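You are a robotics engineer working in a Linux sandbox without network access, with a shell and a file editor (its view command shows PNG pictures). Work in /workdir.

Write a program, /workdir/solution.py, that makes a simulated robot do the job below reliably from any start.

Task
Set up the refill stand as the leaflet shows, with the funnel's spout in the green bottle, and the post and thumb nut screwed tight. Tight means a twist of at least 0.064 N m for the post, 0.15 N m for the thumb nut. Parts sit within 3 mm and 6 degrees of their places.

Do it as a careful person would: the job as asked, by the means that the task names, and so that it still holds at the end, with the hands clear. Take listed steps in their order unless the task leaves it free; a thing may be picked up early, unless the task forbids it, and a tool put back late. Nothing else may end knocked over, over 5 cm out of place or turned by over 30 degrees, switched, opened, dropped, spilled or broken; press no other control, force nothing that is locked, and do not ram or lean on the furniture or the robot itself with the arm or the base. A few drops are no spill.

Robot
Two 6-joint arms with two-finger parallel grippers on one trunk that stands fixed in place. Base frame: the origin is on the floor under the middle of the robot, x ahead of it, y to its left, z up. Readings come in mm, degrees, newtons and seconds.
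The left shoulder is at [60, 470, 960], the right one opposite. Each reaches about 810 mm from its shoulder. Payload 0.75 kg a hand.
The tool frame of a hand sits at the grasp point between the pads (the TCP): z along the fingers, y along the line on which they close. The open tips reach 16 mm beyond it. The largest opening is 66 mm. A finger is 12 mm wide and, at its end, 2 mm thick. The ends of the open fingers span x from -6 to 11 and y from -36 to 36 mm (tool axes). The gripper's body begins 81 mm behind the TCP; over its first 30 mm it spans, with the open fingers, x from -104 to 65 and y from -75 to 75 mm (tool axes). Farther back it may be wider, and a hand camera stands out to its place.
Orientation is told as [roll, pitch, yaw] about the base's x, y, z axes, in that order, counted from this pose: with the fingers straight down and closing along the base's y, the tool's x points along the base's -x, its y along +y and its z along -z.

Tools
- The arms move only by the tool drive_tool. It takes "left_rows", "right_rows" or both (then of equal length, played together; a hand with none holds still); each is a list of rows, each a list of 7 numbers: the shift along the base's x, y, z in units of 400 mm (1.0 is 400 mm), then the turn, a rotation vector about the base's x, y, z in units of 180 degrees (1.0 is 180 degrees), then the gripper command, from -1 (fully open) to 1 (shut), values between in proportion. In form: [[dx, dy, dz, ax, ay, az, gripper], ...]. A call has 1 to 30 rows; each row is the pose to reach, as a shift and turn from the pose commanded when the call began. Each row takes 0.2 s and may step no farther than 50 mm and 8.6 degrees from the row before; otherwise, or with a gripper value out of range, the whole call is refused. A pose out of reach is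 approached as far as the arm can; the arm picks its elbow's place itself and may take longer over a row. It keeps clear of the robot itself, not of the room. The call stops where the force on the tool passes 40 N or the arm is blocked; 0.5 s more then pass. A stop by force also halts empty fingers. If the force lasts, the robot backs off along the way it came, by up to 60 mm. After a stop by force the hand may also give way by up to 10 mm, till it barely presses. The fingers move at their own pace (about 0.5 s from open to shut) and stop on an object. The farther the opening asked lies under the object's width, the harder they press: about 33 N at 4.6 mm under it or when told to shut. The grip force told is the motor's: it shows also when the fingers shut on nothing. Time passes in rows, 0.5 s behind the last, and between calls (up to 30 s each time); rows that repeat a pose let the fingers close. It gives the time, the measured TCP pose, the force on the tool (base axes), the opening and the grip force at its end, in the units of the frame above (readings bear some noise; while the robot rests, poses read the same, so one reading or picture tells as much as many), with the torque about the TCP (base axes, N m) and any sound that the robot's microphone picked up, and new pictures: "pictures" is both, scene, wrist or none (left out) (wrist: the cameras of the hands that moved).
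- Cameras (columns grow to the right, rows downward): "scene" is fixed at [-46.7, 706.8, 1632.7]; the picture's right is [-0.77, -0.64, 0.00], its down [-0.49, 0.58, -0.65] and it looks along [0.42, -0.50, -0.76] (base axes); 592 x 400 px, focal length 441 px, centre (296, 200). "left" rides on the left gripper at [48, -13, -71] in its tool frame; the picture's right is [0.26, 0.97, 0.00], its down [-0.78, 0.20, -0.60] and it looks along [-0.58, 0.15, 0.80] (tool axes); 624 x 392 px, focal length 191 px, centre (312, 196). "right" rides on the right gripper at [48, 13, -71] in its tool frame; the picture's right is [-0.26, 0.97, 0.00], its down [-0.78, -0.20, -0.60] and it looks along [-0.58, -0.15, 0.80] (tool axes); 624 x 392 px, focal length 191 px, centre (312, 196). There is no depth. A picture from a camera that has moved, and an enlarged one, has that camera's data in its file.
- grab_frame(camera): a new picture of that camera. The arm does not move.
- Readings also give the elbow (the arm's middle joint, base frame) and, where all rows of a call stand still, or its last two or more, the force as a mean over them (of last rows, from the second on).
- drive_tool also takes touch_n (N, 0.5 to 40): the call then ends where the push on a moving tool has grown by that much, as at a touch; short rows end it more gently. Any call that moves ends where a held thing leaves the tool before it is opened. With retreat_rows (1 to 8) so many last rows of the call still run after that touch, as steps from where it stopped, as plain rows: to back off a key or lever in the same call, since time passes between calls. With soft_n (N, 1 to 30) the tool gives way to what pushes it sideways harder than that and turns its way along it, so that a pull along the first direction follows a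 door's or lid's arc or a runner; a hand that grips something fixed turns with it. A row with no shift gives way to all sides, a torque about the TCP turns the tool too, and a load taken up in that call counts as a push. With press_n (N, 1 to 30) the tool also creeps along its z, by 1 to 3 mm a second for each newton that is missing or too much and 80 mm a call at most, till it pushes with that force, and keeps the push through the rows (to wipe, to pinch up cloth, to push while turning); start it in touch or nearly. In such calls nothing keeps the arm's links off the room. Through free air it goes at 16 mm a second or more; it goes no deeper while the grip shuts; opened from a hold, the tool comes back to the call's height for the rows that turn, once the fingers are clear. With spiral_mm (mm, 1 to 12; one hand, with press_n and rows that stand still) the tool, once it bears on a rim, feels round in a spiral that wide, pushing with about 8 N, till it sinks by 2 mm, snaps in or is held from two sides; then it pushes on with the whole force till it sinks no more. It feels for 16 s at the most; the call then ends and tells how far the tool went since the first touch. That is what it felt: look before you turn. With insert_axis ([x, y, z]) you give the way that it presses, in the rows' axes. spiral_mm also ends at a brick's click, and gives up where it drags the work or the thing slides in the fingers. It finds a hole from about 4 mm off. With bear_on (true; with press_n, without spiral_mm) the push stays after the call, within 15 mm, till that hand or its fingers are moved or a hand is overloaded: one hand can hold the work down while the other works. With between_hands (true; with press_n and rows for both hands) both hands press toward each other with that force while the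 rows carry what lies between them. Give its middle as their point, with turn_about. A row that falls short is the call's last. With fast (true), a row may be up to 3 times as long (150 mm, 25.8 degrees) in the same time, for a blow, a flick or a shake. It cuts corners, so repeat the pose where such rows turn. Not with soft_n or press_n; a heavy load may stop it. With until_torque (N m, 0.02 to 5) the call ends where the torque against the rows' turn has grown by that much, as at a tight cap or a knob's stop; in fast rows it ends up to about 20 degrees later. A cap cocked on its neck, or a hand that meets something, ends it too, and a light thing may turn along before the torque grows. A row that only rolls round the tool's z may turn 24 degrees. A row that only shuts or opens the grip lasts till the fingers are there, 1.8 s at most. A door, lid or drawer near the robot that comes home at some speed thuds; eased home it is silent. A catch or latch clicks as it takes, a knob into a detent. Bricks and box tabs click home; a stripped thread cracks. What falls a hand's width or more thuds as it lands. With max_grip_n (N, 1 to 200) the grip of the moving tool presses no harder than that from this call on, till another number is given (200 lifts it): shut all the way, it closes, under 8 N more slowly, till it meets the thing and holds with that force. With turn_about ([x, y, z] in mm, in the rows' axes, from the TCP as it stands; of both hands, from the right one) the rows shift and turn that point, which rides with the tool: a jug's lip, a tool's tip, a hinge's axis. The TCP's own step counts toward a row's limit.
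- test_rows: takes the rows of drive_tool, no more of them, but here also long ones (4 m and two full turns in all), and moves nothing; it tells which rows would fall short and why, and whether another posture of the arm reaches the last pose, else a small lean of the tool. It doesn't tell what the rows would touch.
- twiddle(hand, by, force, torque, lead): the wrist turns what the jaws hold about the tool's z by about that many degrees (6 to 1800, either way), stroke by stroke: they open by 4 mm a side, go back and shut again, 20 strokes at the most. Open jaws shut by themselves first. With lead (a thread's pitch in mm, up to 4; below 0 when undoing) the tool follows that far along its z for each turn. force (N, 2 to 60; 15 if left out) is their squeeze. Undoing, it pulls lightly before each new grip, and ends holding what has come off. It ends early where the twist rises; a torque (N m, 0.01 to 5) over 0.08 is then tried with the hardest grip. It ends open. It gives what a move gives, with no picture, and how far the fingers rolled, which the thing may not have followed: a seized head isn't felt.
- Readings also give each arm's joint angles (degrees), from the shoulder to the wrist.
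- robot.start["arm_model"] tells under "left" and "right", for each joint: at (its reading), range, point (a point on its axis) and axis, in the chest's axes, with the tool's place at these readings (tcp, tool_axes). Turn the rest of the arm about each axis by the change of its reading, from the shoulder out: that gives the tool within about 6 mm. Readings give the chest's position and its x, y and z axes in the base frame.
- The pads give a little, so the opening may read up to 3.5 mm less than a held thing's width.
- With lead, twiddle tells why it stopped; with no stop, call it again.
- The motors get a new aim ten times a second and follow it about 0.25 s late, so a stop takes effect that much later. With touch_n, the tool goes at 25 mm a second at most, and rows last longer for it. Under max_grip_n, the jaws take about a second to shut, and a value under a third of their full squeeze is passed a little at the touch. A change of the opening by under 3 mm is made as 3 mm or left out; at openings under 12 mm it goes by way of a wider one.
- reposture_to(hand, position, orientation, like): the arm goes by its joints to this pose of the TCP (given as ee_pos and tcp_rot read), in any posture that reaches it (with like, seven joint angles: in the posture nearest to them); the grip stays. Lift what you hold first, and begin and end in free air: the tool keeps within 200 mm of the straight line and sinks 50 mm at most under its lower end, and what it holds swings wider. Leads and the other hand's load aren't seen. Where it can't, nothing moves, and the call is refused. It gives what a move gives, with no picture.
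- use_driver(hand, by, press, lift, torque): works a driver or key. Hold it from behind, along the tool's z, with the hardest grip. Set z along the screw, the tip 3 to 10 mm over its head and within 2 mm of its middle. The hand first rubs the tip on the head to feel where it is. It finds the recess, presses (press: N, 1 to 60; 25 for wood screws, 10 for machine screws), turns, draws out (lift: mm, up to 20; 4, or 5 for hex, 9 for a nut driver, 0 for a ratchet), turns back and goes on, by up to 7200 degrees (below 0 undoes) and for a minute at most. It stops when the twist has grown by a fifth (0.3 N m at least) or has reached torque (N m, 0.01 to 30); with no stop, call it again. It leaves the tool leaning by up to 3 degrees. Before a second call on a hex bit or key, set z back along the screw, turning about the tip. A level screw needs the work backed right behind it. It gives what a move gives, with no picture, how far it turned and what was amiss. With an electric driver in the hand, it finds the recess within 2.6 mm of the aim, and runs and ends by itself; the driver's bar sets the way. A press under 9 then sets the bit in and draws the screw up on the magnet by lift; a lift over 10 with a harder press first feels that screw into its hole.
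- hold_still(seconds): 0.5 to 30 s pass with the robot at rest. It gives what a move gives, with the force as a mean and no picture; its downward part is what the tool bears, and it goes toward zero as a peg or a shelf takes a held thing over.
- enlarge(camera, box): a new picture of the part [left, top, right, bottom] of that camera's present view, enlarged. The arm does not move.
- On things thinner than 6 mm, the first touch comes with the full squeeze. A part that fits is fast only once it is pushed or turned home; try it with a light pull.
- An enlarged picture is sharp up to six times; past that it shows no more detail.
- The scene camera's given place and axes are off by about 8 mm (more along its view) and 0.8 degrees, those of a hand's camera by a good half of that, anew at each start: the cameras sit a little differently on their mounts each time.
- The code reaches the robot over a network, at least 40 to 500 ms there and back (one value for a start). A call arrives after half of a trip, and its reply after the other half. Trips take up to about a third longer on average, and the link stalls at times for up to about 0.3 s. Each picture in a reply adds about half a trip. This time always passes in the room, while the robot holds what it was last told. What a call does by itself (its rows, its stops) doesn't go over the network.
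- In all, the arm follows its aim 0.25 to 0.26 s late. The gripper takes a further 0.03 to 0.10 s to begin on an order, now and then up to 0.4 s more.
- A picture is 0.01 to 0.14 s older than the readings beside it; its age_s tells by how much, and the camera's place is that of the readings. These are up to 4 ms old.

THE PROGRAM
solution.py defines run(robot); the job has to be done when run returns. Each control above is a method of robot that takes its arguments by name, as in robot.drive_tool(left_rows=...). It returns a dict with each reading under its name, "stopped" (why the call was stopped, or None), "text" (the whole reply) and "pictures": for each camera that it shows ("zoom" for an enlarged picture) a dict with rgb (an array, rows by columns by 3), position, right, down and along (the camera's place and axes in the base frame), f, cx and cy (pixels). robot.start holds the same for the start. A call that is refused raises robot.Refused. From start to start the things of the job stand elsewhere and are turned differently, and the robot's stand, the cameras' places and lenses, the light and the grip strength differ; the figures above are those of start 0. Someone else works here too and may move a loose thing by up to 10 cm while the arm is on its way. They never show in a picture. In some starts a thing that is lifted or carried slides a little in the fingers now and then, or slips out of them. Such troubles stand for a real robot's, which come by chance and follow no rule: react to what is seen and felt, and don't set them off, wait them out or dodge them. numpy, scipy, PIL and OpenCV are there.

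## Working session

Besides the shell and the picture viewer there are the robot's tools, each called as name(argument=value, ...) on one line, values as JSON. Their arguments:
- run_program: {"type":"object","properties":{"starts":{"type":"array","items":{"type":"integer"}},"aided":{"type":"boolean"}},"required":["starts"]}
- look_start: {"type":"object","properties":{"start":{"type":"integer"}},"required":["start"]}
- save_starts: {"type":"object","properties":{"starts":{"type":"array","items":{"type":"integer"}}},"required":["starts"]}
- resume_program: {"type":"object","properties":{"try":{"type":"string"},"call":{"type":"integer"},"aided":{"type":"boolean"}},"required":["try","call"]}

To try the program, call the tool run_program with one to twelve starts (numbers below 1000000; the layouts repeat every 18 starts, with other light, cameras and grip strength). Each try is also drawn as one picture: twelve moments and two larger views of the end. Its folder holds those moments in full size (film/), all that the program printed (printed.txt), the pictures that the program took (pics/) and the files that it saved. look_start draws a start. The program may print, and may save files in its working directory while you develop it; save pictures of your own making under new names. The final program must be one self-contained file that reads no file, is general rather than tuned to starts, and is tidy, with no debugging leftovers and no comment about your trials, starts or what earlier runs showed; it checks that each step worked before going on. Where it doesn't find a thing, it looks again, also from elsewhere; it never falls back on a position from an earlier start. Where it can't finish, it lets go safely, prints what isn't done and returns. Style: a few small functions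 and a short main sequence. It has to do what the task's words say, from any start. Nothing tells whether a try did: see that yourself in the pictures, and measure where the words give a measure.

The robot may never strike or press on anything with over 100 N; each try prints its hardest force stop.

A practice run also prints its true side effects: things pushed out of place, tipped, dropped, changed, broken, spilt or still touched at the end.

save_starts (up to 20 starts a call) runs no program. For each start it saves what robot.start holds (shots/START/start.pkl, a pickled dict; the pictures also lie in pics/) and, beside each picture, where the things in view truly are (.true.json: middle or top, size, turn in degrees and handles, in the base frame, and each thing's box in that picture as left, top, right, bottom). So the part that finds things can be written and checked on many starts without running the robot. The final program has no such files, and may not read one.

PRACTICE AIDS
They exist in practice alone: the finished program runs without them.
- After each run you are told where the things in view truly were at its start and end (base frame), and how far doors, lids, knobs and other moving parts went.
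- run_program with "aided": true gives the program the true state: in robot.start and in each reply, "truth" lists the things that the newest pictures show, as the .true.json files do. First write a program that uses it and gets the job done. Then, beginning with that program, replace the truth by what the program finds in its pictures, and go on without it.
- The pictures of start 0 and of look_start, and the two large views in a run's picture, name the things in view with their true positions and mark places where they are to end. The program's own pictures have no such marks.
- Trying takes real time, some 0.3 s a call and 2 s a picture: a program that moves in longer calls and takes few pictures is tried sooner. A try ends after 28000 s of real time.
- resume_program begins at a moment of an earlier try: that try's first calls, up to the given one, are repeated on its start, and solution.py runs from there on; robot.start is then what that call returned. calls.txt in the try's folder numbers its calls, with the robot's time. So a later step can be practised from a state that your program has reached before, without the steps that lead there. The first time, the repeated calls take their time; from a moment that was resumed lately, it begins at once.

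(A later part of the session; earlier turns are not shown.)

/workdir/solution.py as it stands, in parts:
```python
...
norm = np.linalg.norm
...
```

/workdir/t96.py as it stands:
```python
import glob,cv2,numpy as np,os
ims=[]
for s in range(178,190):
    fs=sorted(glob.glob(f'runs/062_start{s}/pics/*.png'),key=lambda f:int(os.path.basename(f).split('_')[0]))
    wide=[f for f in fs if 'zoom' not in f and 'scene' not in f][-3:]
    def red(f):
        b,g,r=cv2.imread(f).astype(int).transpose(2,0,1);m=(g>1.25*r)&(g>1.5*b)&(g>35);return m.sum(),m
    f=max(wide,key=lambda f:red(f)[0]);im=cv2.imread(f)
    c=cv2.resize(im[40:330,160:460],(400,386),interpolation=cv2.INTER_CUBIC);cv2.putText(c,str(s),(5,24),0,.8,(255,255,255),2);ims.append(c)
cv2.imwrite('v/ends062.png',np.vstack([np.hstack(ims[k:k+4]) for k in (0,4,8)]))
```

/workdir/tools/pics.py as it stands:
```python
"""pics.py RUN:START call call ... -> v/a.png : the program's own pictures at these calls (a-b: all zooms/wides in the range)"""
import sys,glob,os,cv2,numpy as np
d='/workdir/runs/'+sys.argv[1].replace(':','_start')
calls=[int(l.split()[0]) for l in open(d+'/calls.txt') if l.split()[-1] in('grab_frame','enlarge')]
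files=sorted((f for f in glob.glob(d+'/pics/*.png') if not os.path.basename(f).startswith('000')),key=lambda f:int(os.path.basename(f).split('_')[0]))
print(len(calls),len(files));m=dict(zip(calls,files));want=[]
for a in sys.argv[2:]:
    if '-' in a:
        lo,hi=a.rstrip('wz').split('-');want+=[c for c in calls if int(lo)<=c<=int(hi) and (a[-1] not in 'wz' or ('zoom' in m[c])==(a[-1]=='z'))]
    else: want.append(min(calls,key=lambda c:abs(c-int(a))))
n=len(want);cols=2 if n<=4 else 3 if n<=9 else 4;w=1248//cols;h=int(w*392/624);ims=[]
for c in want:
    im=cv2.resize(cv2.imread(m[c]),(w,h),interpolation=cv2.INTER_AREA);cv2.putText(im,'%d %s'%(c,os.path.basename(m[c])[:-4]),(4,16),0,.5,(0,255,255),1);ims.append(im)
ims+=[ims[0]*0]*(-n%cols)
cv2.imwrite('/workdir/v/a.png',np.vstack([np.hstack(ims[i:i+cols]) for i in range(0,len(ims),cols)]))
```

```bash
cd /workdir; export OMP_NUM_THREADS=1; cmp solution.py old/final_v14.py && cmp solution.py runs/065_start212/solution.py && echo "solution.py is the file tested in run 065"
cat > t106.py <<'E'
import numpy as np
N=(np.nan,np.nan)
R={202:((442,-65,48),(409,-102),(461,-45),(461,-45),(462,-45),(461,-45),(461,-45),(409,-102),48),
203:((375,-146,87),N,(377,-119),(377,-120),(377,-118),(377,-118),(377,-118),(372,-196),87),
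204:((365,-51,91),(366,-101),(365,-23),(365,-23),(366,-24),(366,-25),(366,-26),(366,-101),91),
205:((458,-65,47),(424,-101),(478,-45),(478,-44),(477,-44),(477,-43),(477,-43),(424,-101),46),
206:((362,-125,130),(395,-163),(345,-103),(345,-103),(345,-103),(345,-103),(344,-103),(395,-163),130),
207:((391,-5,46),(356,-41),(411,15),(412,15),(410,14),(411,14),(411,13),(356,-41),46),
208:((373,-75,45),(338,-111),(393,-56),(394,-57),(393,-56),(393,-56),(393,-56),(338,-111),45),
209:((393,-111,148),(435,-138),(370,-96),(371,-97),(370,-96),(370,-96),(371,-96),(435,-138),148),
210:((389,-129,170),(438,-138),(361,-124),(361,-125),(361,-123),(361,-122),(361,-122),(438,-138),170),
211:((399,-104,57),(372,-147),(414,-81),(415,-80),(415,-82),(414,-81),(414,-81),(372,-147),57),
212:((371,-117,172),(421,-124),(344,-114),(344,-114),(344,-113),(344,-114),(345,-114),(421,-124),172)}
print('start  post  nut | cup bottle funnel strainer lid (mm off axis) | ring deg')
for s,(f,post,cup,bot,fun,st,lid,nut,ring) in R.items():
    u=np.array([np.cos(np.radians(f[2])),np.sin(np.radians(f[2]))]);stud=f[:2]-50*u;rec=f[:2]+28*u
    print(s,*['%.1f'%np.linalg.norm(p-stud) for p in (post,nut)],'|',*['%.1f'%np.linalg.norm(p-rec) for p in (cup,bot,fun,st,lid)],'|',ring-f[2])
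E
python3 t106.py; sed -e 's/range(178,190)/range(201,213)/; s/062/065/g' t96.py > t107.py; python3 t107.py
python3 - <<'E'
L=[l.split() for l in open('/workdir/runs/065_start201/calls.txt')]
s={'drive_tool':'d','hold_still':'h','grab_frame':'G','enlarge':'e','reposture_to':'R'}
for k in range(720,940,20):
    print(k+1,L[k][1],' '.join(s.get(l[3],l[3])+('(%.0f)'%(float(l[1])-float(L[k+i-1][1])) if float(l[1])-float(L[k+i-1][1])>3.5 else '') for i,l in enumerate(L[k:k+20])))
E
python3 tools/pics.py 065:201 750-900z
```

```text
solution.py is the file tested in run 065
start  post  nut | cup bottle funnel strainer lid (mm off axis) | ring deg
202 0.5 0.5 | 0.9 0.9 1.5 0.9 0.9 | 0
203 nan 0.4 | 1.1 2.0 0.5 0.5 0.5 | 0
204 0.1 0.1 | 0.5 0.5 1.8 2.5 3.3 | 0
205 0.6 0.6 | 1.0 1.0 0.5 1.5 1.5 | -1
206 0.9 0.9 | 1.1 1.1 1.1 1.1 0.6 | 0
207 0.3 0.3 | 0.6 1.6 1.2 1.3 2.2 | 0
208 0.7 0.7 | 0.8 2.2 0.8 0.8 0.8 | 0
209 0.6 0.6 | 0.8 1.9 0.8 0.8 1.8 | 0
210 0.4 0.4 | 0.4 1.0 1.2 2.2 2.2 | 0
211 1.1 1.1 | 0.5 0.9 1.7 0.5 0.5 | 0
212 0.5 0.5 | 1.2 1.2 0.7 1.2 1.9 | 0
721 920.6 h G e d h G e d d h d h G e d(5) h G e d h
741 941.1 G e d d d d d d d h G e d d d h G e d(8) d
761 974.0 d(7) d h G e h h d d d d h G d h G d h G d(13)
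781 1015.7 d(6) h G e d d h G e d d d d d h d h G e d(7)
801 1041.2 d h G e d h G e d d d d d d d d d h G e
821 1060.9 d h G e d d d d d d d d d d d d h G e d
841 1081.5 h G e d d d d d d d d d h G e d h G e d
861 1101.6 d d d d d d d d h G e d h G e d d d d d
881 1122.6 d d d d h G e d h G e d d d d d d d d d
901 1142.2 h G e d h G e d(4) h G e h h d d(6) h G e d(4) h
921 1168.6 G e d d h G e d h G e d R h h d d(8) d(4) d d
523 523
```

View /workdir/v/ends065.png

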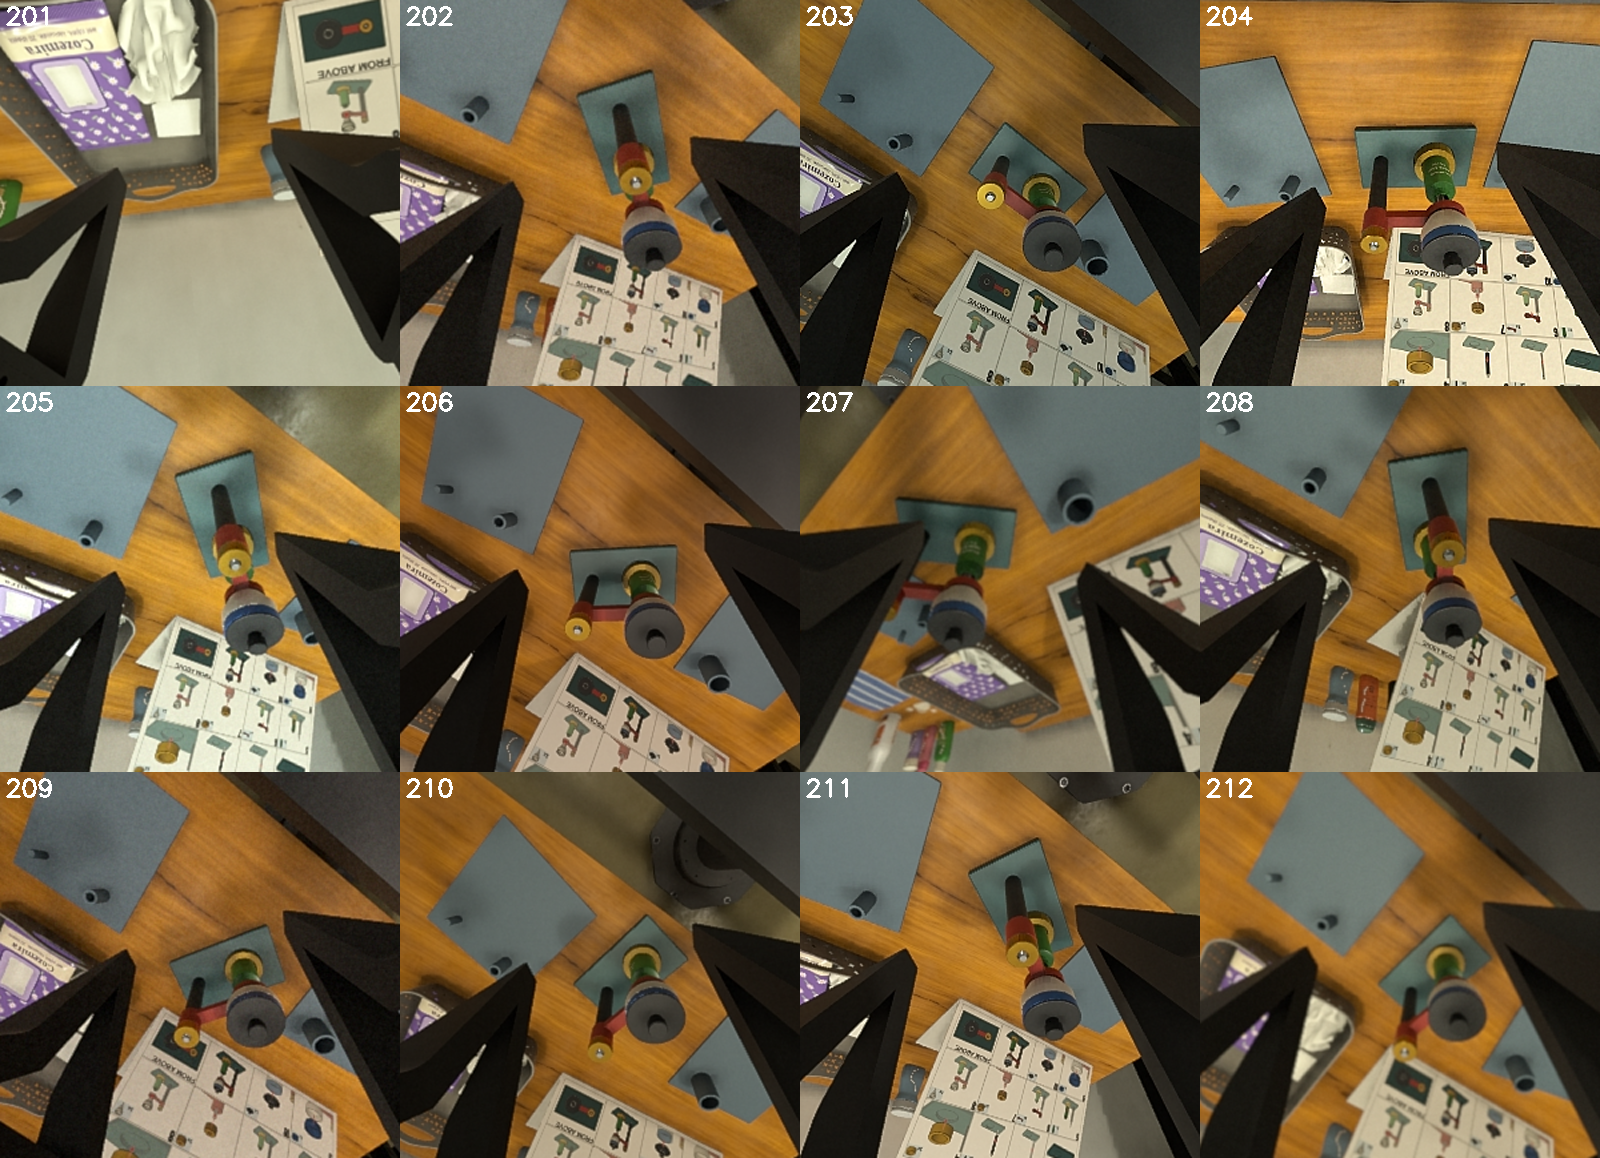

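View /workdir/v/a.png

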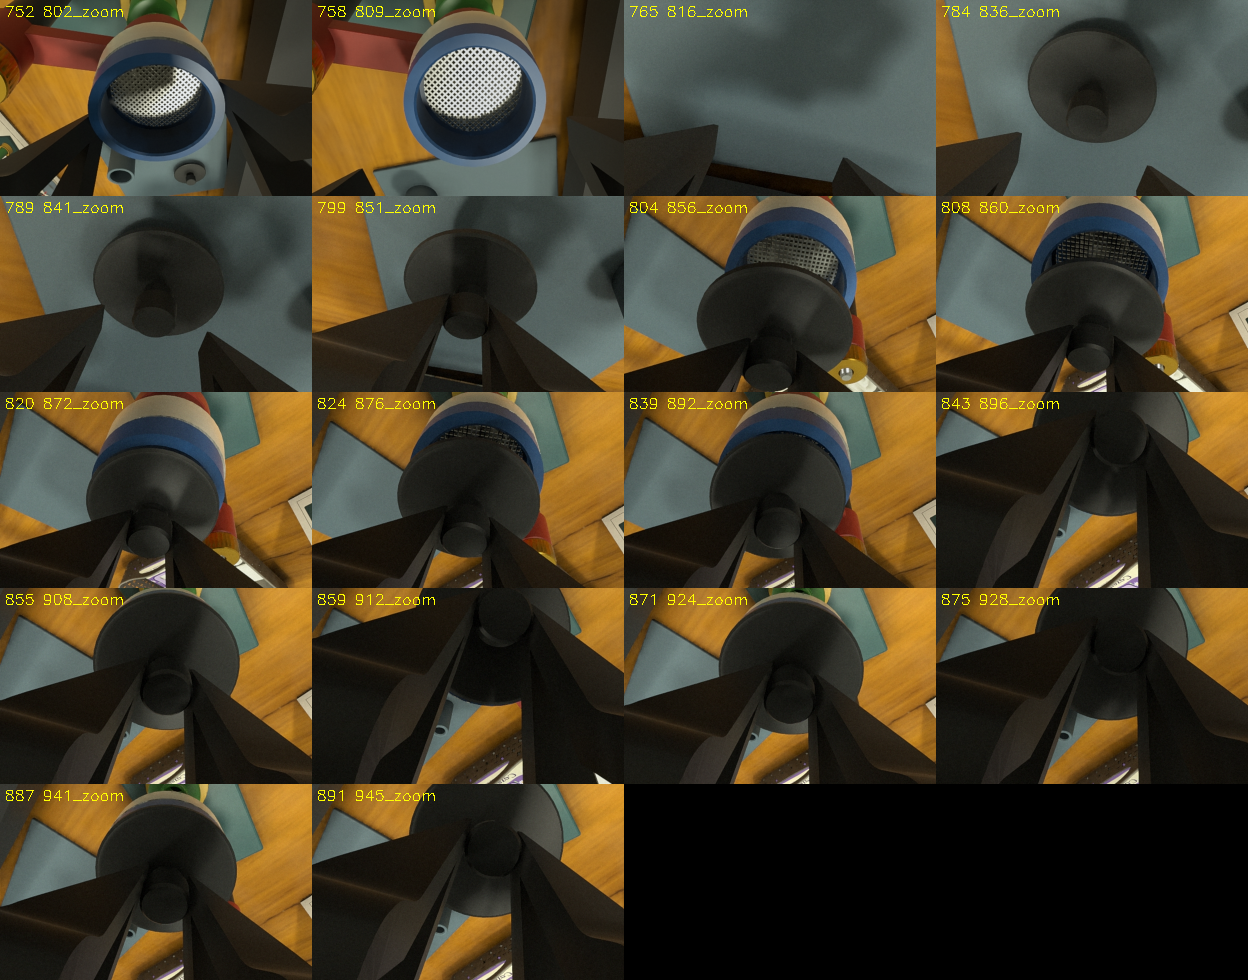

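```bash
cd /workdir && cmp solution.py old/final_v14.py && echo "identical to v14" && python3 -m py_compile solution.py && echo compiles && wc -l solution.py && grep -nE "open\(|pickle|truth|imwrite|\.save\(|np\.load" solution.py; ls -d */ | head -30
```

```text
identical to v14
compiles
2064 solution.py
__pycache__/
old/
pics/
runs/
shots/
src/
start0/
tools/
v/
```

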